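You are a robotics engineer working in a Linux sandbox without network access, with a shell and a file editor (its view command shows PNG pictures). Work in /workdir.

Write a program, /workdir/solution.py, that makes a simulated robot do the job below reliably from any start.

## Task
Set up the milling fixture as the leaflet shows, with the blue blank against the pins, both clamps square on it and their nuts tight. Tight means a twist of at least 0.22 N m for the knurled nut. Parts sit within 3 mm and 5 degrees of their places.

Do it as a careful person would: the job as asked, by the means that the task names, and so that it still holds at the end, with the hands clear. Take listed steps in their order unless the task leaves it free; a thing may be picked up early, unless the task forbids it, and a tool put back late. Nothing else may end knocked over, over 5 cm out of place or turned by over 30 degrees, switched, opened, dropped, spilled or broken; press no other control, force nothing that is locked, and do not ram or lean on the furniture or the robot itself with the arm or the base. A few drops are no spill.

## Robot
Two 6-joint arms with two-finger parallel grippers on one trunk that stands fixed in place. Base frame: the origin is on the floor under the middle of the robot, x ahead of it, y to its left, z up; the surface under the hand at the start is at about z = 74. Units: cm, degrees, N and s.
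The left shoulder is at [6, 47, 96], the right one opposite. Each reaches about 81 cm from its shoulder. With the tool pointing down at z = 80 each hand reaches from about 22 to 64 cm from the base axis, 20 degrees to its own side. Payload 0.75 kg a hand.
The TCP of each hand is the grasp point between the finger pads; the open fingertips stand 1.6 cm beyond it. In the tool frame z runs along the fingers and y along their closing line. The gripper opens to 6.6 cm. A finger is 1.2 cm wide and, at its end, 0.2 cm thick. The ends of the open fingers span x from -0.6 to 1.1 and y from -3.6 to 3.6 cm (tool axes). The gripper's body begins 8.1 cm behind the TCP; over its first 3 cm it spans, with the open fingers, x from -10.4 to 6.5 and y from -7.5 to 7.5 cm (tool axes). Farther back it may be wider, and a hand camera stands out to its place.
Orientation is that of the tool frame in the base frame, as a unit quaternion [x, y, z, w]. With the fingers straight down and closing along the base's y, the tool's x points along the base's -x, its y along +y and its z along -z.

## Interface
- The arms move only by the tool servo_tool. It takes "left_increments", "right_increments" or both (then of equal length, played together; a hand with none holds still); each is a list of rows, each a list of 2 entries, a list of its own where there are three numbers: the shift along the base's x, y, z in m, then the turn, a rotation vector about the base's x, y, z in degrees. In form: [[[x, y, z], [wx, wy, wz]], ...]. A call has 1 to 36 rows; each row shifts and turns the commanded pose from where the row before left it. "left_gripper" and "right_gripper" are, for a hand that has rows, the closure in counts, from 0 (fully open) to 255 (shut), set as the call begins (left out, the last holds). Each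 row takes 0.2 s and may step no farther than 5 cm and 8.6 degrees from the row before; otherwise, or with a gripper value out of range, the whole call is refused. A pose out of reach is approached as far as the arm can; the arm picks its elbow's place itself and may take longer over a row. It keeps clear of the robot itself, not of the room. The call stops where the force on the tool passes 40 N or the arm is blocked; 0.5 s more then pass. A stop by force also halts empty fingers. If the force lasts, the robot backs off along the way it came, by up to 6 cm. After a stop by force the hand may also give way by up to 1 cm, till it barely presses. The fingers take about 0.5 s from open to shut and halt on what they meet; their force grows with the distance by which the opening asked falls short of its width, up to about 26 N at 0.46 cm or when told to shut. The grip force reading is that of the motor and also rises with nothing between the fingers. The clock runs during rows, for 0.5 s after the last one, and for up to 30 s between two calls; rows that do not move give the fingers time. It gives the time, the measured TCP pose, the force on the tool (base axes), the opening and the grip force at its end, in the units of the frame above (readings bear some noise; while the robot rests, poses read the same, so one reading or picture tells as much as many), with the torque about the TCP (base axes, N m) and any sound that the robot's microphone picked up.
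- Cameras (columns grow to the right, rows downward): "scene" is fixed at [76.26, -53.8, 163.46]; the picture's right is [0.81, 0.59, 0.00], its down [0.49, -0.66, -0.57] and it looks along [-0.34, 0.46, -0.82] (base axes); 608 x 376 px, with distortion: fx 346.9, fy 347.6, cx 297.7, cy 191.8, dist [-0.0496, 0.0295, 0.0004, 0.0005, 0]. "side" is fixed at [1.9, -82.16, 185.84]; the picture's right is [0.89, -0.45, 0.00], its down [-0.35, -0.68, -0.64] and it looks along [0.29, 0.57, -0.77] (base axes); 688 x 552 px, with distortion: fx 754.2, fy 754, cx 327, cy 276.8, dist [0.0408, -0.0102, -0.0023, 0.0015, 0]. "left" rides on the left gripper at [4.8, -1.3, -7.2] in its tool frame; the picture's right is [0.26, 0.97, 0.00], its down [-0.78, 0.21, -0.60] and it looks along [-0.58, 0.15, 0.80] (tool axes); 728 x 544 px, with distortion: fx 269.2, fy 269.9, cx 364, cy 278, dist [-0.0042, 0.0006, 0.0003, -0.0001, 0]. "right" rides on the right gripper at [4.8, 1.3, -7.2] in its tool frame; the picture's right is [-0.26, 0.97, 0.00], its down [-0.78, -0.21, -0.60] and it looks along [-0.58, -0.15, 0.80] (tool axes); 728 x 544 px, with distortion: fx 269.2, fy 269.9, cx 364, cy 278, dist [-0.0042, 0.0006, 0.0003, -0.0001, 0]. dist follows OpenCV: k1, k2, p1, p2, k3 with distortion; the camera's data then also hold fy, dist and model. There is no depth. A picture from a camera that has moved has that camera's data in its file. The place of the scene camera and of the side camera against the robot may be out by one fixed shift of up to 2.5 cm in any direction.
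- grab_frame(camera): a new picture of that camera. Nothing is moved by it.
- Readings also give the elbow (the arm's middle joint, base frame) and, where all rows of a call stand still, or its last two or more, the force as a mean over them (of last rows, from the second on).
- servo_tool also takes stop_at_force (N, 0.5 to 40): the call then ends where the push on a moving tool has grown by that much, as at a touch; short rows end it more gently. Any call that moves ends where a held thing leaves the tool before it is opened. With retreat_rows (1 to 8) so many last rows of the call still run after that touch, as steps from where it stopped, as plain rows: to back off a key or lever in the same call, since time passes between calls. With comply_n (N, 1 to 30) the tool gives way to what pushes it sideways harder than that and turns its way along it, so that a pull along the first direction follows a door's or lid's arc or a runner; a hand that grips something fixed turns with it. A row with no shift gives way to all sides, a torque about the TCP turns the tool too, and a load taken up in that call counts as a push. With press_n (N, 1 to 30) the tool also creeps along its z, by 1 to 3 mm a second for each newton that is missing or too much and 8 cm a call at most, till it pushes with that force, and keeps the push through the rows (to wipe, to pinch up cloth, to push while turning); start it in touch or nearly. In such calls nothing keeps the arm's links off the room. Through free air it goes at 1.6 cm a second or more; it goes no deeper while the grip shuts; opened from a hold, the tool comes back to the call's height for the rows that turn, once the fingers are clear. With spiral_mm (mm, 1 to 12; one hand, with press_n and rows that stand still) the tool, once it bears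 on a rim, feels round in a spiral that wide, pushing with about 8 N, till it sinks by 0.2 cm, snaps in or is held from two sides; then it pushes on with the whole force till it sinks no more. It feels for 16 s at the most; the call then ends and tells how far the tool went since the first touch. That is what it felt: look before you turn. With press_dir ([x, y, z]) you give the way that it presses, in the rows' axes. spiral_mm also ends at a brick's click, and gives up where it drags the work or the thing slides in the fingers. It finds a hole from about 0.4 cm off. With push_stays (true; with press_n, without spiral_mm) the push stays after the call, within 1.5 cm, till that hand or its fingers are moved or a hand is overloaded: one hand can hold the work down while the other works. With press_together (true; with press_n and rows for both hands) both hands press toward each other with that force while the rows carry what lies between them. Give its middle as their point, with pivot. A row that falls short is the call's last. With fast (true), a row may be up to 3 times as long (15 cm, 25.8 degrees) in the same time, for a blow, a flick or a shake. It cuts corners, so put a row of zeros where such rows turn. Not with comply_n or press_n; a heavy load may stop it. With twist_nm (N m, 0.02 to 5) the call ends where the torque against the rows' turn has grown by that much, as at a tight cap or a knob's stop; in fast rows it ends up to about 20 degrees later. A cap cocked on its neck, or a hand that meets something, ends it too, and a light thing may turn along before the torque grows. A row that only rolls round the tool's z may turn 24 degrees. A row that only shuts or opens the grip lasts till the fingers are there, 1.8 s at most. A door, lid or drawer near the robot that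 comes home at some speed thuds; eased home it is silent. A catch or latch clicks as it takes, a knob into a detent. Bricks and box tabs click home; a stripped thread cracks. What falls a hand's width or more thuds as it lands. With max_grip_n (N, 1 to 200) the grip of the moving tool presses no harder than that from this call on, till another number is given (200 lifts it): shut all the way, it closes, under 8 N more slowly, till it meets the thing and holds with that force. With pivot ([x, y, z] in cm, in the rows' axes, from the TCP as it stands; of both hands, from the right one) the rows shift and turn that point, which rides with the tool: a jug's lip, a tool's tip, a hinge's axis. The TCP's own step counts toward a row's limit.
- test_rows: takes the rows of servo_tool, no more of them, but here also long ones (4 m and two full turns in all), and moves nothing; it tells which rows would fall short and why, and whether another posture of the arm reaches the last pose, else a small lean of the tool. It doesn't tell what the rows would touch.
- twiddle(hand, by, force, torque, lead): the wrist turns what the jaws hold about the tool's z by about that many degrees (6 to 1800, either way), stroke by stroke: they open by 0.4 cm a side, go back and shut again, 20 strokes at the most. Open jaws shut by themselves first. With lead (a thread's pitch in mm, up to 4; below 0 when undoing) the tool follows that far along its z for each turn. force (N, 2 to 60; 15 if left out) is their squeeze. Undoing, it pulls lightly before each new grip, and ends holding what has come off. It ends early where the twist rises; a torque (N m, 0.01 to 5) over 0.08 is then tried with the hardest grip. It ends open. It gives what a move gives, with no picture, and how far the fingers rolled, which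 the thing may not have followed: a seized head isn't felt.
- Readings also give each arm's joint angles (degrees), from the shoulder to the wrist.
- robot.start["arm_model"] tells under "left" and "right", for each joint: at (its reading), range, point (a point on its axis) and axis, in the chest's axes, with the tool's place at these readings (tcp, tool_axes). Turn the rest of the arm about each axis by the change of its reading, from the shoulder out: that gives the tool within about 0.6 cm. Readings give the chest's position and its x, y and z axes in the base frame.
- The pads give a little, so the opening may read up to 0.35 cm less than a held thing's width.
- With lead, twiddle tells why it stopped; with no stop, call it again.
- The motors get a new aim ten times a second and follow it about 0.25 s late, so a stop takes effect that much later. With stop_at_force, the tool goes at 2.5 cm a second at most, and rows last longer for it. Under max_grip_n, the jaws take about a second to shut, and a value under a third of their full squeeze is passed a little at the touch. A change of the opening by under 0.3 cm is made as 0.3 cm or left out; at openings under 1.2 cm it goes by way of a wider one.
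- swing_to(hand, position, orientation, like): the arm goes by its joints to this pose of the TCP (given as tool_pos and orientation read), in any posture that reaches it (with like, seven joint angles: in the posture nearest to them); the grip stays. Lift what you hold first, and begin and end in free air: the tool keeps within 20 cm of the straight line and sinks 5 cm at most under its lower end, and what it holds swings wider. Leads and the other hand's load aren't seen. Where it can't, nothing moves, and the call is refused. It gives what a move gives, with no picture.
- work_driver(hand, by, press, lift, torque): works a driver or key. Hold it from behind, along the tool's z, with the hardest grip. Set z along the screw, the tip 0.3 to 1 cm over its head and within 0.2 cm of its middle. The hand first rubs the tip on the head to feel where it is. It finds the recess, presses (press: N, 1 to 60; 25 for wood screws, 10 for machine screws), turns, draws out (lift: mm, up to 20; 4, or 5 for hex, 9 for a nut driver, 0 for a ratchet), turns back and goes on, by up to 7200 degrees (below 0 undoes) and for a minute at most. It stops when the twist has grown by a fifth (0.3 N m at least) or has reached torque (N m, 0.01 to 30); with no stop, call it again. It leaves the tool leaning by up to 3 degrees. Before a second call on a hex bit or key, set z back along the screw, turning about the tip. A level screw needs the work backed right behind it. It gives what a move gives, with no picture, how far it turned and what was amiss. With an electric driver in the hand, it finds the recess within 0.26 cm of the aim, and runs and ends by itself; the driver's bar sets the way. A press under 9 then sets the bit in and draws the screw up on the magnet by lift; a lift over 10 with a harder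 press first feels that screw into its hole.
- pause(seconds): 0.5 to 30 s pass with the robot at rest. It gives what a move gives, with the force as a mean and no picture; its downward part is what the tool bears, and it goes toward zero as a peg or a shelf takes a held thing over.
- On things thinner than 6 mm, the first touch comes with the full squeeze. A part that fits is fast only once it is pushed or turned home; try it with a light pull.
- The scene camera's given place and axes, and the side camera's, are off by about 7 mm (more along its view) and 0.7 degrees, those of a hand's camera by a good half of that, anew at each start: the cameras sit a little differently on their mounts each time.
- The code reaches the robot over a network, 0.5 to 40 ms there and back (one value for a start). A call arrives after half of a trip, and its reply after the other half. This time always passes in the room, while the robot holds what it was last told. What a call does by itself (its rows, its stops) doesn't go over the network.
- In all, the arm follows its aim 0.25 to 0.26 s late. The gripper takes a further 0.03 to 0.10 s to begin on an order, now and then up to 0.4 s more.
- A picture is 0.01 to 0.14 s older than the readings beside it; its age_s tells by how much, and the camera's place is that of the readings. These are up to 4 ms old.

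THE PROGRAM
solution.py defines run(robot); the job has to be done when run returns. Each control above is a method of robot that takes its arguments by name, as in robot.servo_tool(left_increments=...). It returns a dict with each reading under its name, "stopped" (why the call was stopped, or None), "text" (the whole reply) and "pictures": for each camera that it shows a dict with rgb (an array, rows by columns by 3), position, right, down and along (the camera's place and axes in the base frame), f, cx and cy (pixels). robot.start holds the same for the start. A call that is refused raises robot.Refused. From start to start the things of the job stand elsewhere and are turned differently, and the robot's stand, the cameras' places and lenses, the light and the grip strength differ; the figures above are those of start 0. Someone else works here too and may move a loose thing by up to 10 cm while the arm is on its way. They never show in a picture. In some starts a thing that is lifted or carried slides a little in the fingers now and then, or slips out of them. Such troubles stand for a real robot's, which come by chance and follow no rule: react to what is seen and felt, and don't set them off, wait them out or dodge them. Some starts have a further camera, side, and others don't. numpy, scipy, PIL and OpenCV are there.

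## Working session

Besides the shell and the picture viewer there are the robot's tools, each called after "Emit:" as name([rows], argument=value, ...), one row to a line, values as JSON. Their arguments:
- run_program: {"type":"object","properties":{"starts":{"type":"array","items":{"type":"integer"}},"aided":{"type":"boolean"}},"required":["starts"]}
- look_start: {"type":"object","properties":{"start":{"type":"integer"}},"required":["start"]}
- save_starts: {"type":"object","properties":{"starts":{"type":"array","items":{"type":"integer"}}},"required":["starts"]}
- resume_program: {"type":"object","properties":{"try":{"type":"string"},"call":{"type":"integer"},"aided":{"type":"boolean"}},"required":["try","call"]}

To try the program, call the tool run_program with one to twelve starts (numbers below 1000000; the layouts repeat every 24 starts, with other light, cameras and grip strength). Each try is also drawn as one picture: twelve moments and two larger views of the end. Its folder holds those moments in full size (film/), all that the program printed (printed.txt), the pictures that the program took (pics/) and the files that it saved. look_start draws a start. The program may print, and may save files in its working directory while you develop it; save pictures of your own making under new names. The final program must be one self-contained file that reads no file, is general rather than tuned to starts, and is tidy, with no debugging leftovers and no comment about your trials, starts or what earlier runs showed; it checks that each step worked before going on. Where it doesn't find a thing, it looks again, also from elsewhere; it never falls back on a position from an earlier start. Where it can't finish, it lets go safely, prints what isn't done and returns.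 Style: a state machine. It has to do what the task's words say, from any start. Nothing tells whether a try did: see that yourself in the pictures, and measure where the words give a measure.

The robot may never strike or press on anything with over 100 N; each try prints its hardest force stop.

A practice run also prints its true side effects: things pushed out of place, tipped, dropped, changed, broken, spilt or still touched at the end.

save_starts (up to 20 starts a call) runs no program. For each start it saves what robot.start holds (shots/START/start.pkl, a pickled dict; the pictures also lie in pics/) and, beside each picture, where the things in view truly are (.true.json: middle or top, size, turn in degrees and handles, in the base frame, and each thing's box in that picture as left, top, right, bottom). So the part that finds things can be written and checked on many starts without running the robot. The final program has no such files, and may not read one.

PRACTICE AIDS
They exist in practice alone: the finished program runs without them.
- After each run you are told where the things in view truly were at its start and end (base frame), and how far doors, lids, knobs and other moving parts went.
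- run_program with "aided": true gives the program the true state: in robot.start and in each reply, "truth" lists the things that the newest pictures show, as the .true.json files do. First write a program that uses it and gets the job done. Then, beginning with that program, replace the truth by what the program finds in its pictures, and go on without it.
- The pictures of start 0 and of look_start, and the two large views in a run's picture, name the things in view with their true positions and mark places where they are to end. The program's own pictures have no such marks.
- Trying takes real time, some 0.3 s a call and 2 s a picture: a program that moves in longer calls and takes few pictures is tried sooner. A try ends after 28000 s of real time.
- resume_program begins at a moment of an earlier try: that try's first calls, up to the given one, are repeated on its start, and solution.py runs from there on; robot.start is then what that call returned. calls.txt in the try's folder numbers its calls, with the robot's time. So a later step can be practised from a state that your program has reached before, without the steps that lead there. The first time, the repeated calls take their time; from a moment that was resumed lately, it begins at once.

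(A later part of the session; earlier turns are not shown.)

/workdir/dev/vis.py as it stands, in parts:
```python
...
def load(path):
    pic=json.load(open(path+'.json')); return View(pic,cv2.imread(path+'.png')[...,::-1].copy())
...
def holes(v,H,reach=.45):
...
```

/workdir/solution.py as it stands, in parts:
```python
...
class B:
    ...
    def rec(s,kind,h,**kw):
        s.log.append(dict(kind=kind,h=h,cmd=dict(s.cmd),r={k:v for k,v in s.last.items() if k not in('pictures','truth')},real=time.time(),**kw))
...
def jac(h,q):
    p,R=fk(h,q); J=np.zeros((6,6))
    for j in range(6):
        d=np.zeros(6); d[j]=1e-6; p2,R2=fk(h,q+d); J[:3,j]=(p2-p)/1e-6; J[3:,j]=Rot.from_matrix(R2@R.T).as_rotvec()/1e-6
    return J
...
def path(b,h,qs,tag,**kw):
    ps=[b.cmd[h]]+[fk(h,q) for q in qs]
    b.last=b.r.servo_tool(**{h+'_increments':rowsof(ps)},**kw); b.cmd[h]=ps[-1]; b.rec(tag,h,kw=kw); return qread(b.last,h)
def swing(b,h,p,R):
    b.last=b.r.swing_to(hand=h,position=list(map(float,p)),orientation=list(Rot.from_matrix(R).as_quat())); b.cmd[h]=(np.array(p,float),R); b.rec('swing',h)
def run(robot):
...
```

```bash
cd /workdir; python3 - <<'E'
import pickle
log=pickle.load(open('runs/006_start7/log.pkl','rb'))
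print([(e['kw'].get('left_gripper'),e['r']['left_width'],e['r']['left_gripper_force']) for e in log if e['kind']=='go' and 'left_gripper' in e['kw']])
E
mkdir -p src; cat > src/00_head.py <<'E'
"""Sets up the milling fixture: rest buttons, locating pins, heel posts, blank, clamps, washers, nuts.

Lengths are in cm and angles in radians; poses are 4 x 4 matrices in the base frame.
"""
import itertools
from dataclasses import dataclass, field

import cv2
import numpy as np
from scipy.optimize import least_squares

cv2.setNumThreads(1)
DEG = np.pi / 180
UP = np.array([0.0, 0.0, 1.0])


class Trouble(Exception):
    """A step did not work as expected."""


# ---------------------------------------------------------------- geometry

def rot(vector):
    return cv2.Rodrigues(np.asarray(vector, float))[0]


def rotvec(matrix):
    return cv2.Rodrigues(np.ascontiguousarray(matrix[:3, :3]))[0].ravel()


def rot_y(angle):
    c, s = np.cos(angle), np.sin(angle)
    return np.array([[c, 0, s], [0, 1, 0], [-s, 0, c]])


def rot_z(angle):
    c, s = np.cos(angle), np.sin(angle)
    return np.array([[c, -s, 0], [s, c, 0], [0, 0, 1]])


def frame(position=(0, 0, 0), rotation=np.eye(3)):
    pose = np.eye(4)
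    pose[:3, :3], pose[:3, 3] = rotation, position
    return pose


def inverse(pose):
    return frame(-pose[:3, :3].T @ pose[:3, 3], pose[:3, :3].T)


def carry(pose, points):
    return np.asarray(points, float) @ pose[:3, :3].T + pose[:3, 3]


def shifted(pose, shift):
    return frame(pose[:3, 3] + shift, pose[:3, :3])


def twist(start, end):
    """The shift and the turn that lead from one pose to another."""
    return np.r_[end[:3, 3] - start[:3, 3], rotvec(end[:3, :3] @ start[:3, :3].T)]


def twisted(pose, step):
    return frame(pose[:3, 3] + step[:3], rot(step[3:]) @ pose[:3, :3])


def tool_frame(position, heading, lean):
    """Fingers down, closing level and across the heading, tips leaning out along the heading."""
    return frame(position, rot_z(heading) @ rot_y(np.pi - lean))


def from_axes(position, axes):
    u, _, v = np.linalg.svd(np.array(axes, float).T)
    return frame(position, u @ v)


def from_quaternion(position, quaternion):
    *axis, w = quaternion
    size = np.linalg.norm(axis)
    return frame(position, rot(np.array(axis) / max(size, 1e-9) * 2 * np.arctan2(size, w)))


def to_quaternion(pose):
    vector = rotvec(pose)
    angle = np.linalg.norm(vector)
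    return [*(vector / max(angle, 1e-9) * np.sin(angle / 2)), np.cos(angle / 2)]


def wrap(angle, period=2 * np.pi):
    return (angle + period / 2) % period - period / 2


def unit(vector):
    return vector / np.maximum(np.linalg.norm(vector, axis=-1, keepdims=True), 1e-9)

E
cat > src/10_arm.py <<'E'

# ---------------------------------------------------------------- arms

UPPER_ARM, FOREARM, HAND = np.array([5.957, 0, 30.007]), 30.0, 19.98
ELBOW_STRAIGHT = np.arctan2(UPPER_ARM[0], UPPER_ARM[2])
JOINT_LOW = np.array([-170, -95, 30, -120, 12, -165]) * DEG
JOINT_HIGH = np.array([170, 66, 165, 120, 120, 165]) * DEG
FULL_OPENING = 6.6


def chain(shoulder, q):
    """The tool's pose, and a point on and the direction of each joint's axis."""
    base = rot_z(q[0])
    upper = base @ rot_y(q[1])
    fore = upper @ rot_y(q[2])
    rolled = fore @ rot_z(q[3])
    tool = rolled @ rot_y(q[4]) @ rot_z(q[5])
    elbow = shoulder + upper @ UPPER_ARM
    wrist = elbow + fore[:, 2] * FOREARM
    points = np.array([shoulder, shoulder, elbow, wrist, wrist, wrist])
    axes = np.array([UP, base[:, 1], base[:, 1], fore[:, 2], rolled[:, 1], tool[:, 2]])
    return frame(wrist + tool[:, 2] * HAND, tool), points, axes


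def jacobian(shoulder, q):
    tool, points, axes = chain(shoulder, q)
    return np.vstack([np.cross(axes, tool[:3, 3] - points).T, axes.T])


def joints_at(shoulder, pose):
    """The elbow-up joint angles for a tool pose, or None where it is out of reach."""
    wrist = pose[:3, 3] - pose[:3, 2] * HAND - shoulder
    upper = np.linalg.norm(UPPER_ARM)
    cos = (wrist @ wrist - upper ** 2 - FOREARM ** 2) / (2 * upper * FOREARM)
    if abs(cos) > 1:
        return None
    bend, swing = np.arccos(cos), np.arctan2(wrist[1], wrist[0])
    lift = np.arctan2(np.hypot(*wrist[:2]), wrist[2]) - np.arctan2(FOREARM * np.sin(bend), upper + FOREARM * cos)
    m = (rot_z(swing) @ rot_y(lift + bend)).T @ pose[:3, :3]
    return np.array([swing, lift - ELBOW_STRAIGHT, bend + ELBOW_STRAIGHT, np.arctan2(m[1, 2], m[0, 2]),
                     np.arccos(np.clip(m[2, 2], -1, 1)), np.arctan2(m[2, 1], -m[2, 0])])


class Arm:
    """One arm, steered by its joints. It learns how far each soft joint stays behind its command."""

    def __init__(self, link, side):
        self.link, self.side = link, side
        start = link.reading
        model, picture = start["arm_model"][side], start["pictures"][side]
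        chest = np.array(start["chest position"])
        self.shoulder = np.round(chest + model["point"][1], 1)
        tool = from_axes(chest + model["tcp"], model["tool_axes"])
        tool[:3, 3] = start[side + "_tool_pos"]
        self.nominal_mount = inverse(tool) @ camera_pose(picture)
        self.mount = self.nominal_mount.copy()
        self.offsets = np.zeros(6)
        self.aim = tool
        self.in_step = False
        self.sense = np.zeros(6)
        self.load = 0.0
        # Per joint: lag per unit of gravity lever, constant lag, friction lag, lag per kg carried.
        self.lag = np.array([[0, 0, 0.32, 0], [-1.1, 0, 0.68, -0.8], [-0.8, 0, 0.45, -1.2],
                             [0, 0, 0.2, -2], [-0.3, 0, 0.28, -3], [0, 0, 0.35, 0]]) * DEG
        self.lag_doubt = np.array([np.diag(np.square([0.6, 0.1, 0.12, 1.0]) * DEG ** 2)] * 6)
        self.q = None
        self.update()

    # ----- readings

    def update(self):
        """Merge the rounded readings into one set of joint angles."""
        reading, side = self.link.reading, self.side
        mirror = -1 if side == "left" else 1
        read = np.array(reading[side + "_joint angles"])[[0, 1, 3, 4, 5, 6]] * [mirror, 1, 1, mirror, 1, mirror] * DEG
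        tool = from_quaternion(reading[side + "_tool_pos"], reading[side + "_orientation"])
        weight = 1 / np.r_[[0.008] * 3, [0.04 * DEG] * 3]
        design = np.vstack([jacobian(self.shoulder, read) * weight[:, None], np.eye(6) / (0.03 * DEG)])
        miss = np.r_[twist(chain(self.shoulder, read)[0], tool) * weight, np.zeros(6)]
        self.q = read + np.linalg.lstsq(design, miss, rcond=None)[0]
        self.width = reading[side + "_width"]
        self.force = np.array(reading[side + "_force"])

    def pose_at(self, q):
        return chain(self.shoulder, q + self.offsets)[0]

    @property
    def pose(self):
        return self.pose_at(self.q)

    def solve(self, pose, slack=0.0):
        """The joint readings that put the tool truly at a pose, or None."""
        q = joints_at(self.shoulder, pose)
        if q is None:
            return None
        q = q - self.offsets
        return q if np.all((q > JOINT_LOW - slack) & (q < JOINT_HIGH + slack)) else None

    def need(self, pose):
        q = self.solve(pose, 6 * DEG)
        if q is None:
            raise Trouble(f"a pose is out of the {self.side} arm's reach")
        return q

    def bearing(self, position):
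        return np.arctan2(position[1] - self.shoulder[1], position[0] - self.shoulder[0])

    # ----- the lag of the joints

    def levers(self, q, sense):
        tool, points, axes = chain(self.shoulder, q)
        masses = np.array([points[2], points[3], tool[:3, 3] - 11 * tool[:3, 2], tool[:3, 3]])
        lever = -np.cross(axes[None], masses[:, None] - points[None])[..., 2]
        lever[0, 2:] = lever[1, 3:] = 0
        own = np.array([0.9, 0.6, 1.0, 0]) @ lever / [1, 100, 55, 12, 12, 12]
        return np.stack([own, np.ones(6), sense, self.load * lever[3] / [1, 55, 35, 20, 20, 20]], axis=1)

    def lag_at(self, q, sense):
        return (self.levers(q, sense) * self.lag).sum(axis=1)

    def learn_lag(self, slid):
        seen = joints_at(self.shoulder, self.aim) - self.q
        for j, x in enumerate(self.levers(self.q, self.sense)):
            if slid[j]:
                self.lag_doubt[j, 1, 1] += (0.05 * DEG) ** 2
                spread = self.lag_doubt[j] @ x
                gain = spread / (x @ spread + (0.15 * DEG) ** 2)
                self.lag[j] += gain * np.clip(seen[j] - x @ self.lag[j], -0.8 * DEG, 0.8 * DEG)
                self.lag_doubt[j] -= np.outer(gain, spread)

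    # ----- commands

    def send(self, commands, rest=0, **options):
        """Play commanded joint angles as rows."""
        rows = []
        for q in commands:
            pose = chain(self.shoulder, q)[0]
            step = twist(self.aim, pose)
            count = int(max(np.linalg.norm(step[:3]) / 4.9, np.linalg.norm(step[3:]) / (8.5 * DEG))) + 1
            rows += [[list(step[:3] / count / 100), list(step[3:] / count / DEG)]] * count
            self.aim = pose
        rows += [[[0, 0, 0], [0, 0, 0]]] * rest
        for first in range(0, len(rows), 36):
            reply = self.link.call("servo_tool", **{self.side + "_increments": rows[first:first + 36]}, **options)
            if reply["stopped"]:
                self.aim, self.in_step = chain(self.shoulder, self.q + self.lag_at(self.q, np.zeros(6)))[0], False
                raise Stopped(reply["stopped"])

    def get_in_step(self):
        """Give the arm an absolute command, so that the commanded pose is known again."""
        self.aim = chain(self.shoulder, self.q + self.lag_at(self.q, np.zeros(6)))[0]
        self.link.call("swing_to", hand=self.side, position=list(self.aim[:3, 3]), orientation=to_quaternion(self.aim))
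        self.in_step, self.sense = True, np.zeros(6)

    def follow(self, path, free=True, **options):
        """Go through joint readings, one a row, each commanded ahead by the lag."""
        start, commands, last = self.q, [], self.q
        for q in path:
            moves = np.abs(q - last) > 0.02 * DEG
            self.sense = np.where(moves, np.sign(q - last), self.sense)
            commands.append(q + self.lag_at(q, self.sense))
            last = q
        self.send(commands, **options)
        if free and self.in_step:
            self.learn_lag((self.q - start) * self.sense > 0.15 * DEG)

    def eased(self, goal, pace):
        """Fractions of a way to the goal, row by row, gentle at both ends."""
        step = twist(self.pose, self.pose_at(goal))
        turn = max(np.linalg.norm(step[3:]), np.abs(goal - self.q).max())
        rows = max(np.linalg.norm(step[:3]) / pace, turn / (min(pace, 4) * 2 * DEG))
        count = int(rows) + (2 if rows > 0.6 else 1) + (rows > 3)
        speeds = np.minimum(np.minimum(np.arange(1, count + 1) * 0.55, np.arange(count, 0, -1) * 0.35), 1)
        return np.cumsum(speeds) / speeds.sum()

    def swing(self, pose, pace=4.0, **options):
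        """Move evenly in the joints."""
        start, goal = self.q, self.need(pose)
        self.follow([start + (goal - start) * f for f in self.eased(goal, pace)], **options)

    def line(self, pose, pace=1.5, **options):
        """Move the tool straight."""
        start = self.pose
        step = twist(start, pose)
        self.follow([self.need(twisted(start, step * f)) for f in self.eased(self.need(pose), pace)], **options)

    def nudge(self, goal, push=np.zeros(6), **options):
        """Correct a small miss, joint by joint: on from the present command, or back across the friction."""
        command = joints_at(self.shoulder, self.aim)
        miss = goal - self.q
        sense = np.where(np.abs(miss) > 0.03 * DEG, np.sign(miss), 0)
        fresh = goal + self.lag_at(goal, 0.85 * sense)
        onward = command + miss
        onward = np.where((fresh - onward) * sense > 0, fresh, onward)
        command = np.where(sense == 0, command, np.where(sense == self.sense, onward, fresh))
        self.sense = np.where(sense == 0, self.sense, sense)
        self.send([command], **options)

    def settle(self, pose, within=0.08, tries=4, point=(0, 0, 0), rise=0.15):
        """Nudge until a point of the tool is level-wise within so much of its place, and within rise in height."""
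        goal = self.need(pose)
        for _ in range(tries):
            miss = carry(pose, point) - carry(self.pose, point)
            if np.hypot(*miss[:2]) < within and abs(miss[2]) < rise:
                return True
            self.nudge(goal)
        return False

    def grip(self, opening, force=200, rest=1):
        counts = float(np.clip(255 * (1 - opening / FULL_OPENING), 0, 255))
        self.send([], rest=rest, max_grip_n=force, **{self.side + "_gripper": round(counts)})

    # ----- the hand's camera

    def true_camera(self, nominal, offsets=None, mount=None):
        q = joints_at(self.shoulder, nominal @ inverse(self.nominal_mount))
        if offsets is None:
            offsets, mount = self.offsets, self.mount
        return chain(self.shoulder, q + offsets)[0] @ mount

    def look(self):
        view = View(self.link.picture(self.side))
        view.arm, view.opening = self, self.width
        view.pose = self.true_camera(view.nominal)
        return view


class Stopped(Trouble):
    """A move ended early."""


class Link:
    """Passes calls to the robot and keeps both arms' readings fresh."""

    def __init__(self, robot):
        self.robot, self.reading = robot, robot.start
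        self.arms = {side: Arm(self, side) for side in ("left", "right")}

    def call(self, name, **arguments):
        try:
            self.reading = getattr(self.robot, name)(**arguments)
        except self.robot.Refused as refusal:
            raise Trouble(f"{name} was refused: {refusal}") from refusal
        for arm in self.arms.values():
            arm.update()
        return self.reading

    def picture(self, camera):
        return self.robot.grab_frame(camera=camera)["pictures"][camera]

E
cat > src/20_plate.py <<'E'

# ---------------------------------------------------------------- pictures

def camera_pose(picture):
    return from_axes(picture["position"], [picture["right"], picture["down"], picture["along"]])


class View:
    """A picture, its lens and the best known pose of its camera."""

    def __init__(self, picture):
        self.rgb = np.asarray(picture["rgb"], np.uint8)
        self.nominal = self.pose = camera_pose(picture)
        self.focal = np.array([picture["f"], picture.get("fy", picture["f"])], float)
        self.centre = np.array([picture["cx"], picture["cy"]], float)
        self.lens = np.array(picture.get("dist", np.zeros(5)), float)
        self.arm = self.opening = None

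    @property
    def eye(self):
        return self.pose[:3, 3]

    def project(self, points, pose=None):
        pose = self.pose if pose is None else pose
        local = (np.asarray(points, float) - pose[:3, 3]) @ pose[:3, :3]
        depth = np.maximum(local[..., 2], 1e-3)
        x, y = local[..., 0] / depth, local[..., 1] / depth
        k1, k2, p1, p2, _ = self.lens
        r = np.minimum(x * x + y * y, 4)
        swell = 1 + k1 * r + k2 * r * r
        bent = [x * swell + 2 * p1 * x * y + p2 * (r + 2 * x * x), y * swell + p1 * (r + 2 * y * y) + 2 * p2 * x * y]
        return np.stack(bent, axis=-1) * self.focal + self.centre

    def rays(self, pixels):
        matrix = np.array([[self.focal[0], 0, self.centre[0]], [0, self.focal[1], self.centre[1]], [0, 0, 1]])
        flat = cv2.undistortPoints(np.asarray(pixels, float).reshape(-1, 1, 2), matrix, self.lens).reshape(-1, 2)
        return unit(np.c_[flat, np.ones(len(flat))] @ self.pose[:3, :3].T)

    def on_level(self, pixels, height):
        rays = self.rays(pixels)
        return self.eye + rays * ((height - self.eye[2]) / np.minimum(rays[:, 2], -1e-3))[:, None]

    def sample(self, image, points, outside=np.nan):
        return sample(image, self.project(points), outside)


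def sample(image, pixels, outside=np.nan):
    """Interpolated values of an image at pixels of any shape."""
    flat = np.clip(pixels, -9, 9999).astype(np.float32).reshape(-1, 2)
    count, columns = len(flat), 1024
    flat = np.vstack([flat, np.zeros((-count % columns, 2), np.float32)]).reshape(-1, columns, 2)
    values = cv2.remap(image, flat, None, cv2.INTER_LINEAR, borderValue=(outside,) * 4)
    return values.reshape((-1,) + image.shape[2:])[:count].reshape(pixels.shape[:-1] + image.shape[2:])


def level_grid(centre, half_x, half_y, per_cm):
    x, y = np.meshgrid(np.arange(-half_x, half_x, 1 / per_cm), np.arange(-half_y, half_y, 1 / per_cm), indexing="ij")
    return np.stack([x, y, np.zeros_like(x)], axis=-1) + centre


def disc(radius, half):
    steps = np.arange(-half, half + 1)
    return np.clip(radius + 0.5 - np.hypot(*np.meshgrid(steps, steps)), 0, 1).astype(np.float32)


# ---------------------------------------------------------------- the plate

PLATE_HEIGHT, PLATE_HALF = 2.4, np.array([8.0, 12.0])
HOLE_RADIUS = 0.44
HOLES = np.array([[2 * row - 5, 8 - 2 * column, 0] for row in range(6) for column in range(9)], float)
BUTTON_HOLES, PIN_HOLES, POST_HOLES, STUD_HOLES = (20, 13, 24), (9, 1, 7), (47, 51), (29, 33)
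RINGS = np.full(len(HOLES), "-")
RINGS[list(BUTTON_HOLES)], RINGS[list(PIN_HOLES)], RINGS[list(POST_HOLES)] = "y", "w", "r"


def dark_spots(view, centre):
    """Hole-like spots on the level of the plate, each with the colour of the ring round it."""
    per_cm = 12
    grid = level_grid(centre, 22, 28, per_cm)
    image = view.sample(view.rgb.astype(np.float32), grid, 0)
    light = image.max(axis=2)
    inner, ring = disc(0.33 * per_cm, 12), disc(0.8 * per_cm, 12) - disc(0.58 * per_cm, 12)
    around = cv2.erode(cv2.blur(light, (3, 3)), (ring > 0.5).astype(np.uint8))
    contrast = cv2.GaussianBlur((around - cv2.filter2D(light, -1, inner / inner.sum())) / (around + 15), (0, 0), 1.2)
    peaks = (contrast == cv2.dilate(contrast, np.ones((11, 11)))) & (contrast > 0.15)
    colours = cv2.filter2D(image, -1, ring / ring.sum())[peaks] + 1
    if len(colours) < 10:
        return grid[:0, 0], RINGS[:0]
    red, green, blue = (colours / np.median(colours, axis=0)).T
    white = np.minimum(np.minimum(red, green), blue) > 1.2
    return grid[peaks], np.select([red > 1.35 * green, green > 1.35 * blue, white], ["r", "y", "w"], "-")


def match_holes(view, centre):
    """Recognise the plate's pattern with no more than a rough camera pose: hole numbers and their pixels."""
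    spots, colours = dark_spots(view, centre)
    seen, pattern = spots[:, 0] + 1j * spots[:, 1], HOLES[:, 0] + 1j * HOLES[:, 1]
    flat = np.c_[np.ones(len(HOLES)), HOLES[:, :2]]
    curved = np.c_[flat, HOLES[:, :2] ** 2, HOLES[:, 0] * HOLES[:, 1]]
    pairs = [(i, j) for i in np.flatnonzero(np.isin(colours, ["r", "y"])) for j in np.flatnonzero(RINGS == colours[i])]
    best, match = 24, None
    for (i, j), (k, m) in itertools.combinations(pairs, 2):
        scale = (seen[i] - seen[k]) / (pattern[j] - pattern[m]) if j != m else 0
        if not 0.75 < abs(scale) < 1.3:
            continue
        expected = seen[i] + scale * (pattern - pattern[j])
        for _ in range(4):
            distance = np.abs(expected[:, None] - seen)
            nearest, close = distance.argmin(axis=1), distance.min(axis=1) < 0.5
            if close.sum() < 6:
                break
            design = flat if close.sum() < 14 else curved
            expected = design @ np.linalg.lstsq(design[close], seen[nearest[close]], rcond=1e-4)[0]
        agree = RINGS == colours[nearest]
        score = close.sum() + 3 * (close & agree & (RINGS != "-")).sum() - 3 * (close & ~agree).sum()
        if score > best:
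            best, match = score, (np.flatnonzero(close), view.project(spots[nearest[close]]))
    return match


def measure_holes(view, plate, camera):
    """Hole numbers and exact pixels, near where a camera pose expects them."""
    per_cm, half, reach = 16, 10, 7
    offsets = level_grid(np.zeros(3), (half + reach + 0.5) / per_cm, (half + reach + 0.5) / per_cm, per_cm)
    offsets[..., :2] += 0.5 / per_cm
    pixels = view.project(carry(plate, HOLES[:, None, None] + offsets), camera)
    patches = sample(view.rgb.max(axis=2).astype(np.float32), pixels)
    template, mask = -disc(HOLE_RADIUS * per_cm, half), disc(0.62 * per_cm, half)
    numbers, places = [], []
    for number, patch in enumerate(patches):
        if np.isnan(patch).any() or number in STUD_HOLES:
            continue
        fit = np.nan_to_num(cv2.matchTemplate(patch, template, cv2.TM_CCOEFF_NORMED, mask=mask), posinf=0)
        i, j = np.unravel_index(fit.argmax(), fit.shape)
        if fit[i, j] > 0.8 and 0 < min(i, j) and max(i, j) < 2 * reach:
            peak = [(a - c) / (2 * (a - 2 * b + c) - 1e-9) for a, b, c in (fit[i - 1:i + 2, j], fit[i, j - 1:j + 2])]
            numbers.append(number)
            places.append(HOLES[number] + np.array([i - reach + peak[0], j - reach + peak[1], 0]) / per_cm)
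    return np.array(numbers, int), view.project(carry(plate, np.reshape(places, (-1, 3))), camera)


def resect(view, points, pixels, camera, doubt=(3, 0.2)):
    """The camera pose that shows points at pixels, its covariance, and each point's miss in pixels."""
    prior = 0.15 / np.repeat(doubt, 3)

    def misses(step):
        return np.r_[(view.project(points, twisted(camera, step)) - pixels).ravel(), step * prior]

    fit = least_squares(misses, np.zeros(6), loss="cauchy", f_scale=0.4, x_scale=np.repeat([1, 0.05], 3))
    covariance = np.linalg.inv(fit.jac.T @ fit.jac + np.diag(prior ** 2) * 1e-3) * 0.2 ** 2
    return twisted(camera, fit.x), covariance, np.linalg.norm(fit.fun[:-6].reshape(-1, 2), axis=1)


def sight_plate(view, plate, camera):
    """The camera's pose and covariance from the holes in its picture, or None."""
    for _ in range(2):
        numbers, pixels = measure_holes(view, plate, camera)
        if len(numbers) < 10:
            return None
        camera, covariance, miss = resect(view, carry(plate, HOLES[numbers]), pixels, camera)
    return (camera, covariance) if (miss < 0.5).sum() >= 10 else None


class Survey:
    """Finds the plate, and by it each arm's joint offsets and camera mount."""

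    OFFSET_DOUBT = np.array([0.3, 0.3, 0.3, 3, 3, 3]) * DEG
    MOUNT_DOUBT = np.r_[[0.4] * 3, [0.4 * DEG] * 3]

    def __init__(self, arms, bench):
        self.arms, self.bench = list(arms), bench
        self.plate = None
        self.sightings = []
        self.values = np.zeros(4 + 12 * len(self.arms))

    def count(self, arm):
        return sum(sighting[0] is arm for sighting in self.sightings)

    def add(self, view):
        """Use a hand camera's picture if it shows the plate."""
        camera, plate = view.pose, self.plate
        if self.count(view.arm) < 4:
            guess = np.r_[view.on_level(view.centre * [1, 0.6], self.bench)[0, :2], self.bench + PLATE_HEIGHT]
            match = match_holes(view, guess if plate is None else plate[:3, 3])
            if match is None:
                return False
            if plate is None:
                plate = self.place_plate(HOLES[match[0]], view.on_level(match[1], guess[2]))
            camera = resect(view, carry(plate, HOLES[match[0]]), match[1], camera)[0]
        found = sight_plate(view, plate, camera)
        if found is None:
            return False
        if self.plate is None:
            self.plate = plate
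            self.values[:4] = *plate[:3, 3], rotvec(plate)[2]
        noise = np.diag(np.r_[[0.015] * 3, [0.04 * DEG] * 3] ** 2)
        whiten = np.linalg.cholesky(np.linalg.inv(found[1] + noise)).T
        self.sightings.append((view.arm, view.nominal, inverse(plate) @ found[0], whiten))
        return True

    @staticmethod
    def place_plate(holes, places):
        a, b = holes - holes.mean(axis=0), places - places.mean(axis=0)
        turn = rot_z(np.arctan2(np.cross(a, b)[:, 2].sum(), (a * b).sum()))
        return frame(places.mean(axis=0) - turn @ holes.mean(axis=0), turn)

    def unpack(self, values):
        plate = frame(values[:3], rot_z(values[3]))
        shares = values[4:].reshape(-1, 12)
        return plate, {arm: (s[:6], twisted(arm.nominal_mount, s[6:])) for arm, s in zip(self.arms, shares)}

    def solve(self):
        """Fit everything to all sightings; gives the typical miss, in units of its expected size."""
        doubt = np.tile(np.r_[self.OFFSET_DOUBT, self.MOUNT_DOUBT], len(self.arms))

        def misses(values):
            plate, shares = self.unpack(values)
            rows = [whiten @ twist(arm.true_camera(nominal, *shares[arm]), plate @ seen)
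                    for arm, nominal, seen, whiten in self.sightings]
            return np.r_[np.ravel(rows), values[4:] / doubt, (values[2] - self.bench - PLATE_HEIGHT) / 0.3]

        fit = least_squares(misses, self.values, loss="soft_l1", f_scale=2, x_scale=np.r_[1, 1, 1, 0.02, doubt],
                            ftol=1e-4, max_nfev=30)
        self.values = fit.x
        self.plate, shares = self.unpack(fit.x)
        for arm, (offsets, mount) in shares.items():
            arm.offsets, arm.mount = offsets, mount
        return np.sqrt(np.mean(fit.fun[:6 * len(self.sightings)] ** 2))

E
cat > dev/rec.py <<'E'

# ---- development only
import pickle, time, sys, zlib, base64, traceback
class Rec:
    """records every call"""
    def __init__(s,robot,first=0): s.r=robot; s.start=robot.start; s.Refused=robot.Refused; s.n=first; s.f=open('calls.pkl','wb'); pickle.dump(('start',first,{},{k:v for k,v in robot.start.items()}),s.f); s.t=0
    def __getattr__(s,name):
        def f(**kw):
            r=getattr(s.r,name)(**kw); s.n+=1; s.t=r.get('time',s.t)
            d=dict(r); d['pictures']={c:{k:v for k,v in p.items() if k!='rgb'} for c,p in r.get('pictures',{}).items()}
            pickle.dump((name,s.n,kw,d),s.f); s.f.flush(); return r
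        return f
LOG=None; REC=None
def log(*a):
    global LOG
    if LOG is None: LOG=open('log.txt','w')
    np.set_printoptions(precision=2,suppress=True,linewidth=200)
    print(f'[{REC.n if REC else 0} {REC.t if REC else 0:.0f}]',*[round(x,2) if isinstance(x,float) else x for x in a],file=LOG,flush=True)
E
cat > dev/build.sh <<'E'
#!/bin/bash
# build.sh extra...  -> solution.py
cd /workdir; cat src/*.py "$@" > solution.py; cat src/*.py dev/rec.py > dev/sol.py; python3 -m py_compile solution.py
E
chmod +x dev/build.sh
cat > dev/x1.py <<'E'

def view_pose(eye,target,roll,arm,up=-0.35):
    pass
def calibrate(link):
    arms=link.arms; survey=Survey(arms.values(),74.0)
    for arm in arms.values():
        sg=1 if arm.side=='left' else -1
        arm.get_in_step(); arm.swing(tool_frame([28,sg*32,98],-sg*.5,0))
    for arm in arms.values():
        sg=1 if arm.side=='left' else -1
        arm.swing(tool_frame([38,sg*10,94],-sg*.6,0.1))
        ok=survey.add(arm.look()); log('first',ok,survey.solve(),survey.plate[:3,3])
        c=survey.plate[:3,3]; b=arm.bearing(c)
        for back,side,z,head,lean in ((13,0,12,0,0),(12,-5,12,50,10),(11,4,12,-50,10),(7,0,13,0,45),(9,-4,13,35,35),(9,4,13,-35,35),(16,0,12,0,-18)):
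            for extra in range(0,12):
                p=c+rot_z(b)@[-back-extra,side,z]; T=tool_frame(p,b+head*DEG,lean*DEG)
                if arm.solve(T) is not None: break
            arm.swing(T); ok=survey.add(arm.look()); t=time.time(); r=survey.solve()
            log(arm.side,extra,ok,r,survey.values[:3],survey.values[3]/DEG,arm.offsets/DEG,twist(arm.nominal_mount,arm.mount)/[1,1,1,DEG,DEG,DEG],'miss',twist(T,arm.pose)[:3],time.time()-t)
        log(arm.lag/DEG)
        arm.swing(tool_frame([28,sg*32,98],-sg*.5,0))
    return survey
def save_state(name,obj,link):
    r=link.robot; link.robot=None; rd=link.reading; link.reading=None
    pickle.dump(obj,open(f'state_{name}_{REC.n}.pkl','wb')); link.robot=r; link.reading=rd
def shot(arm,name):
    v=arm.look(); a=v.arm; v.arm=a.side; v.tool=a.pose; pickle.dump(v.__dict__,open(name+'.pkl','wb')); cv2.imwrite(name+'.png',v.rgb[...,::-1]); v.arm=a; return v
def run(robot):
    global REC
    REC=Rec(robot); link=Link(REC); survey=calibrate(link); L,R=link.arms['left'],link.arms['right']
    survey.sightings=[]
    pickle.dump(dict(plate=survey.plate,arms={s:{k:v for k,v in a.__dict__.items() if k!='link'} for s,a in link.arms.items()},n=REC.n),open('cal.pkl','wb'))
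    first=robot.start['pictures']['scene']['position'][1]<0
    if first: P={'button':(34.2,1.2),'pin':(33.7,18.9),'post':(35.4,33.3)}; Q={'blank':(62,-29),'clamp':(57.2,-17.9),'clamp2':(39.1,-13.6),'washer':(39,-29),'nut':(49.9,-42.1)}
    else: P={'lying':(38.7,28.8),'pin':(41.9,16.0),'button':(42.7,40)}; Q={'clamp':(44.7,-16.9),'nut':(45.9,-35.9)}
    for arm,S in ((L,P),(R,Q)):
        for n,p in S.items():
            p=np.array([*p,76.]); b=arm.bearing(p)
            for i,(back,z,head,lean) in enumerate(((-1,4.5,0,0),(1,4.5,50,30),(1,4.5,-50,30))):
                T=tool_frame(p+rot_z(b+head*DEG)@[-back,0,z],b+head*DEG,lean*DEG)
                if arm.solve(T) is None: continue
                arm.swing(shifted(T,[0,0,4])) if i==0 and arm.solve(shifted(T,[0,0,4])) is not None else None
                arm.swing(T); shot(arm,f'{n}{i}')
            arm.line(shifted(arm.pose,rot_z(b)@[-3,0,5]))
        arm.swing(tool_frame([28,arm.shoulder[1]*.68,98],-np.sign(arm.shoulder[1])*.5,0))
    # gripper shape
    R.swing(tool_frame([38,-9,88],80*DEG,40*DEG)); L.grip(3.0,rest=3)
    for i,hd in enumerate((-180,-150,-120,-90,-60,-30,0,30,60,90)):
        L.swing(tool_frame([40,7,86],hd*DEG,0)); v=shot(R,f'grip{i}'); pickle.dump(L.pose,open(f'grip{i}_T.pkl','wb'))
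    R.swing(tool_frame([28,-32,98],.5,0))
    # settling
    c=survey.plate[:3,3]; rng=np.random.default_rng(0)
    for k in range(10):
        p=c+[rng.uniform(-8,2),rng.uniform(0,8),10]; T=tool_frame(p,L.bearing(p),35*DEG)
        L.swing(shifted(T,[0,0,3])); e=[twist(shifted(T,[0,0,3]),L.pose)[:3]]; L.line(T,pace=1); e.append(twist(T,L.pose)[:3])
        for i in range(3): L.nudge(L.need(T)); e.append(twist(T,L.pose)[:3])
        T=shifted(T,[0,0,-.5]); L.nudge(L.need(T)); e.append(twist(T,L.pose)[:3])
        log('settle',*[(x*10).round(1) for x in e])
E
dev/build.sh dev/rec.py dev/x1.py
```

```text
[(0, 6.6, 0.0), (80, 4.5, 0.1), (160, 2.5, 0.1), (200, 1.4, 0.0), (230, 0.6, 0.1), (255, 0.0, 25.4), (0, 6.55, 0.0)]
```

Emit:
run_program(starts=[7,4])

```text
start 7: the program crashed; ended at 18 s after 12 calls; force stops 0; side effects: none; picture: runs/009_start7/film.png
truly, at the start (base frame, cm): rest button middle [34.2, 1.2, 75.3], turned 64.0 degrees; rest button middle [37.6, 38.0, 75.3], turned -153.0 degrees; rest button middle [35.1, 25.9, 75.3], turned 141.0 degrees; locating pin middle [37.5, 29.8, 75.8], turned -72.0 degrees; locating pin middle [33.7, 18.9, 75.8], turned 48.0 degrees; locating pin middle [33.2, 7.3, 75.8], turned 144.0 degrees; heel post middle [35.4, 33.3, 75.9], turned 55.0 degrees; heel post middle [64.7, 14.9, 75.9], turned 84.0 degrees; blued blank middle [70.4, -31.4, 74.6], turned -20.0 degrees; strap clamp middle [57.2, -17.9, 74.6], turned 31.0 degrees; thick washer middle [39.8, -23.1, 75.9], turned -98.0 degrees; strap clamp middle [39.1, -13.6, 74.6], turned -122.0 degrees; thick washer middle [39.0, -29.0, 75.9], turned -98.0 degrees; knurled nut middle [49.9, -42.1, 74.8], turned 52.0 degrees; knurled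 nut middle [57.3, -26.8, 74.8], turned -63.0 degrees; washer board middle [39.4, -26.1, 75.0], turned -98.0 degrees
truly, at the end (base frame, cm): rest button middle [34.2, 1.2, 75.3], turned 64.0 degrees; rest button middle [37.6, 38.0, 75.3], turned -153.0 degrees; rest button middle [35.1, 25.9, 75.3], turned 141.0 degrees; locating pin middle [37.5, 29.8, 75.8], turned -72.0 degrees; locating pin middle [33.7, 18.9, 75.8], turned 48.0 degrees; locating pin middle [33.2, 7.3, 75.8], turned 144.0 degrees; heel post middle [35.4, 33.3, 75.9], turned 55.0 degrees; heel post middle [64.7, 14.9, 75.9], turned 84.0 degrees; blued blank middle [70.4, -31.4, 74.6], turned -20.0 degrees; strap clamp middle [57.2, -17.9, 74.6], turned 31.0 degrees; thick washer middle [39.8, -23.1, 75.9], turned -98.0 degrees; strap clamp middle [39.1, -13.6, 74.6], turned -122.0 degrees; thick washer middle [39.0, -29.0, 75.9], turned -98.0 degrees; knurled nut middle [49.9, -42.1, 74.8], turned 52.0 degrees; knurled nut middle [57.3, -26.8, 74.8], turned -63.0 degrees; pin stand middle [49.0, 27.0, 75.1], turned -90.0 degrees
Traceback (most recent call last):
  File "solution.py", line 623, in run
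    REC=Rec(robot); link=Link(REC); survey=calibrate(link); L,R=link.arms['left'],link.arms['right']
                                           ~~~~~~~~~^^^^^^
  File "solution.py", line 611, in calibrate
    arm.swing(T); ok=survey.add(arm.look()); t=time.time(); r=survey.solve()
    ~~~~~~~~~^^^
  File "solution.py", line 274, in swing
    start, goal = self.q, self.need(pose)
                          ~~~~~~~~~^^^^^^
  File "solution.py", line 198, in need
    raise Trouble(f"a pose is out of the {self.side} arm's reach")
<run_path>.Trouble: a pose is out of the left arm's reach

start 4: the program crashed; ended at 17 s after 12 calls; force stops 0; side effects: none; picture: runs/009_start4/film.png
truly, at the start (base frame, cm): rest button middle [42.7, 40.0, 75.3], turned -101.0 degrees; rest button middle [64.8, 27.5, 75.3], turned 104.0 degrees; rest button middle [38.6, 36.8, 75.3], turned 110.0 degrees; locating pin middle [38.7, 28.8, 74.7], turned 84.0 degrees; locating pin middle [41.9, 16.0, 75.8], turned 126.0 degrees; locating pin middle [57.2, 17.2, 75.8], turned -119.0 degrees; heel post middle [33.9, 29.8, 75.9], turned -85.0 degrees; heel post middle [38.5, -0.6, 75.9], turned 49.0 degrees; blued blank middle [64.0, -19.1, 74.6], turned 74.0 degrees; strap clamp middle [44.7, -16.9, 74.6], turned 72.0 degrees; thick washer middle [38.5, -26.5, 75.9], turned -120.0 degrees; strap clamp middle [54.3, -25.9, 74.6], turned -179.0 degrees; thick washer middle [35.6, -31.8, 75.9], turned -120.0 degrees; knurled nut middle [45.9, -35.9, 74.8], turned -150.0 degrees; knurled nut middle [56.4, -37.3, 74.8], turned -152.0 degrees; pin stand middle [49.0, 27.0, 75.1], turned -90.0 degrees
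truly, at the end (base frame, cm): rest button middle [42.7, 40.0, 75.3], turned -101.0 degrees; rest button middle [64.8, 27.5, 75.3], turned 104.0 degrees; rest button middle [38.6, 36.8, 75.3], turned 110.0 degrees; locating pin middle [38.7, 28.8, 74.7], turned 84.0 degrees; locating pin middle [41.9, 16.0, 75.8], turned 126.0 degrees; locating pin middle [57.2, 17.2, 75.8], turned -119.0 degrees; heel post middle [33.9, 29.8, 75.9], turned -85.0 degrees; heel post middle [38.5, -0.6, 75.9], turned 49.0 degrees; blued blank middle [64.0, -19.1, 74.6], turned 74.0 degrees; strap clamp middle [44.7, -16.9, 74.6], turned 72.0 degrees; thick washer middle [38.5, -26.5, 75.9], turned -120.0 degrees; strap clamp middle [54.3, -25.9, 74.6], turned -179.0 degrees; thick washer middle [35.6, -31.8, 75.9], turned -120.0 degrees; knurled nut middle [45.9, -35.9, 74.8], turned -150.0 degrees; knurled nut middle [56.4, -37.3, 74.8], turned -152.0 degrees; pin stand middle [49.0, 27.0, 75.1], turned -90.0 degrees
Traceback (most recent call last):
  File "solution.py", line 623, in run
    REC=Rec(robot); link=Link(REC); survey=calibrate(link); L,R=link.arms['left'],link.arms['right']
                                           ~~~~~~~~~^^^^^^
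  File "solution.py", line 611, in calibrate
    arm.swing(T); ok=survey.add(arm.look()); t=time.time(); r=survey.solve()
    ~~~~~~~~~^^^
  File "solution.py", line 274, in swing
    start, goal = self.q, self.need(pose)
                          ~~~~~~~~~^^^^^^
  File "solution.py", line 198, in need
    raise Trouble(f"a pose is out of the {self.side} arm's reach")
<run_path>.Trouble: a pose is out of the left arm's reach
```

```bash
cd /workdir; python3 - <<'E'
s=open('dev/x1.py').read()
s=s.replace('''def view_pose(eye,target,roll,arm,up=-0.35):
    pass
''','''def view_pose(arm,target,distance,heading,lean,slant=20*DEG):
    for dl,dd in sorted(itertools.product(range(-30,41,5),range(0,16,2)),key=lambda x:abs(x[0])/5+x[1]/2):
        T=tool_frame((0,0,0),heading,lean+dl*DEG)
        spot=arm.mount[:3,3]+(distance+dd)*np.array([-np.sin(slant),0,np.cos(slant)])
        T=shifted(T,target-carry(T,spot))
        if T[2,3]>(86 if distance>15 else 80) and arm.solve(T,-4*DEG) is not None: return T
''')
old=s[s.index("        for back,side,z,head,lean in"):s.index("            arm.swing(T); ok=survey")]
s=s.replace(old,'''        for dist,head,lean in ((20,0,0),(20,55,5),(20,35,30),(20,0,40),(20,-35,30),(20,-55,5),(20,0,-20)):
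            T=view_pose(arm,c,dist,b+head*DEG,lean*DEG); extra=(T[:3,3],np.arccos(-T[2,2])/DEG)
''')
s=s.replace("    R.swing(tool_frame([38,-9,88],80*DEG,40*DEG))","    R.swing(tool_frame([38,-9,88],80*DEG,35*DEG))")
s=s.replace("            arm.line(shifted(arm.pose,rot_z(b)@[-3,0,5]))","            arm.swing(tool_frame(arm.pose[:3,3]+rot_z(b)@[-6,0,6],b,.1))")
s=s.replace("p=c+[rng.uniform(-8,2),rng.uniform(0,8),10]","p=c+[rng.uniform(-4,2),rng.uniform(0,5),10]")
open('dev/x1.py','w').write(s)
E
dev/build.sh dev/rec.py dev/x1.py; cat runs/009_start7/log.txt; cat > dev/mock.py <<'E'
import sys,pickle; sys.path.insert(0,'/workdir/dev')
import numpy as np
def mock_link(S,s=7):
    class R:
        start=pickle.load(open(f'/workdir/shots/{s}/start.pkl','rb')); Refused=KeyError
    return S.Link(R())
E
python3 - <<'E'
import sys; sys.path.insert(0,'/workdir'); sys.path.insert(0,'/workdir/dev')
import solution as S; from solution import *; from mock import *
l=mock_link(S); L,R=l.arms['left'],l.arms['right']
for T,a in [(tool_frame([38,-9,88],80*DEG,35*DEG),R)]+[(tool_frame([40,7,86],hd*DEG,0),L) for hd in (-180,90)]+[(tool_frame(p,L.bearing(p),35*DEG),L) for p in ([46,5,86],[52,0,89])]:
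    q=a.solve(T); print(None if q is None else (q/DEG).round())
for dist,head,lean in ((20,0,0),(20,55,5),(20,35,30),(20,0,40),(20,-35,30),(20,-55,5),(20,0,-20)):
    c=np.array([50,0,76.4]); T=view_pose(L,c,dist,L.bearing(c)+head*DEG,lean*DEG); print(T[:3,3].round(),np.arccos(-T[2,2])/DEG,(L.solve(T)/DEG).round())
E
```

```text
[6 9] first True 0.02 [48.85 -1.06 76.33]
[8 11] left 0 True 0.16 [48.95 -0.82 76.35] -0.51 [ 0.   -0.07 -0.01 -2.49  1.05 -0.33] [ 0.02  0.2  -0.15  0.01 -0.03 -0.02] miss [-0.23  0.1   0.01] 0.04
[10 14] left 0 True 0.32 [48.81 -0.86 76.38] -0.77 [ 0.   -0.08  0.1  -2.48  1.05 -0.06] [ 0.05  0.15 -0.22  0.03 -0.14 -0.01] miss [-0.04  0.02 -0.37] 0.06
[12 18] left 0 True 0.38 [48.84 -0.87 76.25] -1.08 [-0.   -0.15  0.16 -2.46  0.95  0.23] [ 0.02  0.21 -0.05  0.01 -0.05 -0.01] miss [-0.02  0.19 -0.1 ] 0.08
[ 42.  20. 106.  42.  32. -70.]
[-50.  40.  67.  -0.  72. 130.]
[ -50.   40.   67.    0.   72. -140.]
[-46.  32.  90.   0.  23.   0.]
[-46.  45.  60.   0.  40.  -0.]
[48.  4. 87.] 10.000000000000012 [-46.  51.  45.  -0.  74.   1.]
[45.  1. 87.] 15.000000000000018 [-54.  55.  38.  13.  80. -64.]
[44.  3. 86.] 25.000000000000004 [-55.  40.  71.  22.  52. -54.]
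[46.  6. 86.] 25.000000000000004 [-45.  35.  80.  -1.  40.   2.]
[50.  7. 86.] 25.000000000000004 [-36.  44.  64. -21.  56.  55.]
[53.  6. 86.] 25.000000000000004 [-34.  57.  39. -24.  75.  72.]
[48.  4. 87.] 10.000000000000012 [-46.  51.  45.  -0.  74.   1.]
```

Emit:
run_program(starts=[7,4])

```text
start 7: the program ran to its end; ended at 270 s after 181 calls; force stops 0; side effects: none; picture: runs/010_start7/film.png
truly, at the start (base frame, cm): rest button middle [34.2, 1.2, 75.3], turned 64.0 degrees; rest button middle [37.6, 38.0, 75.3], turned -153.0 degrees; rest button middle [35.1, 25.9, 75.3], turned 141.0 degrees; locating pin middle [37.5, 29.8, 75.8], turned -72.0 degrees; locating pin middle [33.7, 18.9, 75.8], turned 48.0 degrees; locating pin middle [33.2, 7.3, 75.8], turned 144.0 degrees; heel post middle [35.4, 33.3, 75.9], turned 55.0 degrees; heel post middle [64.7, 14.9, 75.9], turned 84.0 degrees; blued blank middle [70.4, -31.4, 74.6], turned -20.0 degrees; strap clamp middle [57.2, -17.9, 74.6], turned 31.0 degrees; thick washer middle [39.8, -23.1, 75.9], turned -98.0 degrees; strap clamp middle [39.1, -13.6, 74.6], turned -122.0 degrees; thick washer middle [39.0, -29.0, 75.9], turned -98.0 degrees; knurled nut middle [49.9, -42.1, 74.8], turned 52.0 degrees; knurled nut middle [57.3, -26.8, 74.8], turned -63.0 degrees; washer board middle [39.4, -26.1, 75.0], turned -98.0 degrees
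truly, at the end (base frame, cm): rest button middle [34.2, 1.2, 75.3], turned 64.0 degrees; rest button middle [37.6, 38.0, 75.3], turned -153.0 degrees; rest button middle [35.1, 25.9, 75.3], turned 141.0 degrees; locating pin middle [37.5, 29.8, 75.8], turned -72.0 degrees; locating pin middle [33.7, 18.9, 75.8], turned 48.0 degrees; locating pin middle [33.2, 7.3, 75.8], turned 144.0 degrees; heel post middle [35.4, 33.3, 75.9], turned 55.0 degrees; heel post middle [64.7, 14.9, 75.9], turned 84.0 degrees; blued blank middle [70.4, -31.4, 74.6], turned -20.0 degrees; strap clamp middle [57.2, -17.9, 74.6], turned 31.0 degrees; thick washer middle [39.8, -23.1, 75.9], turned -98.0 degrees; strap clamp middle [39.1, -13.6, 74.6], turned -122.0 degrees; thick washer middle [39.0, -29.0, 75.9], turned -98.0 degrees; knurled nut middle [49.9, -42.1, 74.8], turned 52.0 degrees; knurled nut middle [57.3, -26.8, 74.8], turned -63.0 degrees; washer board middle [39.4, -26.1, 75.0], turned -98.0 degrees

start 4: the program ran to its end; ended at 229 s after 163 calls; force stops 0; side effects: none; picture: runs/010_start4/film.png
truly, at the start (base frame, cm): rest button middle [42.7, 40.0, 75.3], turned -101.0 degrees; rest button middle [64.8, 27.5, 75.3], turned 104.0 degrees; rest button middle [38.6, 36.8, 75.3], turned 110.0 degrees; locating pin middle [38.7, 28.8, 74.7], turned 84.0 degrees; locating pin middle [41.9, 16.0, 75.8], turned 126.0 degrees; locating pin middle [57.2, 17.2, 75.8], turned -119.0 degrees; heel post middle [33.9, 29.8, 75.9], turned -85.0 degrees; heel post middle [38.5, -0.6, 75.9], turned 49.0 degrees; blued blank middle [64.0, -19.1, 74.6], turned 74.0 degrees; strap clamp middle [44.7, -16.9, 74.6], turned 72.0 degrees;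 thick washer middle [38.5, -26.5, 75.9], turned -120.0 degrees; strap clamp middle [54.3, -25.9, 74.6], turned -179.0 degrees; thick washer middle [35.6, -31.8, 75.9], turned -120.0 degrees; knurled nut middle [45.9, -35.9, 74.8], turned -150.0 degrees; knurled nut middle [56.4, -37.3, 74.8], turned -152.0 degrees; pin stand middle [49.0, 27.0, 75.1], turned -90.0 degrees
truly, at the end (base frame, cm): rest button middle [42.7, 40.0, 75.3], turned -101.0 degrees; rest button middle [64.8, 27.5, 75.3], turned 104.0 degrees; rest button middle [38.6, 36.8, 75.3], turned 110.0 degrees; locating pin middle [38.7, 28.8, 74.7], turned 84.0 degrees; locating pin middle [41.9, 16.0, 75.8], turned 126.0 degrees; locating pin middle [57.2, 17.2, 75.8], turned -119.0 degrees; heel post middle [33.9, 29.8, 75.9], turned -85.0 degrees; heel post middle [38.5, -0.6, 75.9], turned 49.0 degrees; blued blank middle [64.0, -19.1, 74.6], turned 74.0 degrees; strap clamp middle [44.7, -16.9, 74.6], turned 72.0 degrees; thick washer middle [38.5, -26.5, 75.9], turned -120.0 degrees; strap clamp middle [54.3, -25.9, 74.6], turned -179.0 degrees; thick washer middle [35.6, -31.8, 75.9], turned -120.0 degrees; knurled nut middle [45.9, -35.9, 74.8], turned -150.0 degrees; knurled nut middle [56.4, -37.3, 74.8], turned -152.0 degrees; washer board middle [37.0, -29.1, 75.0], turned -120.0 degrees
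```

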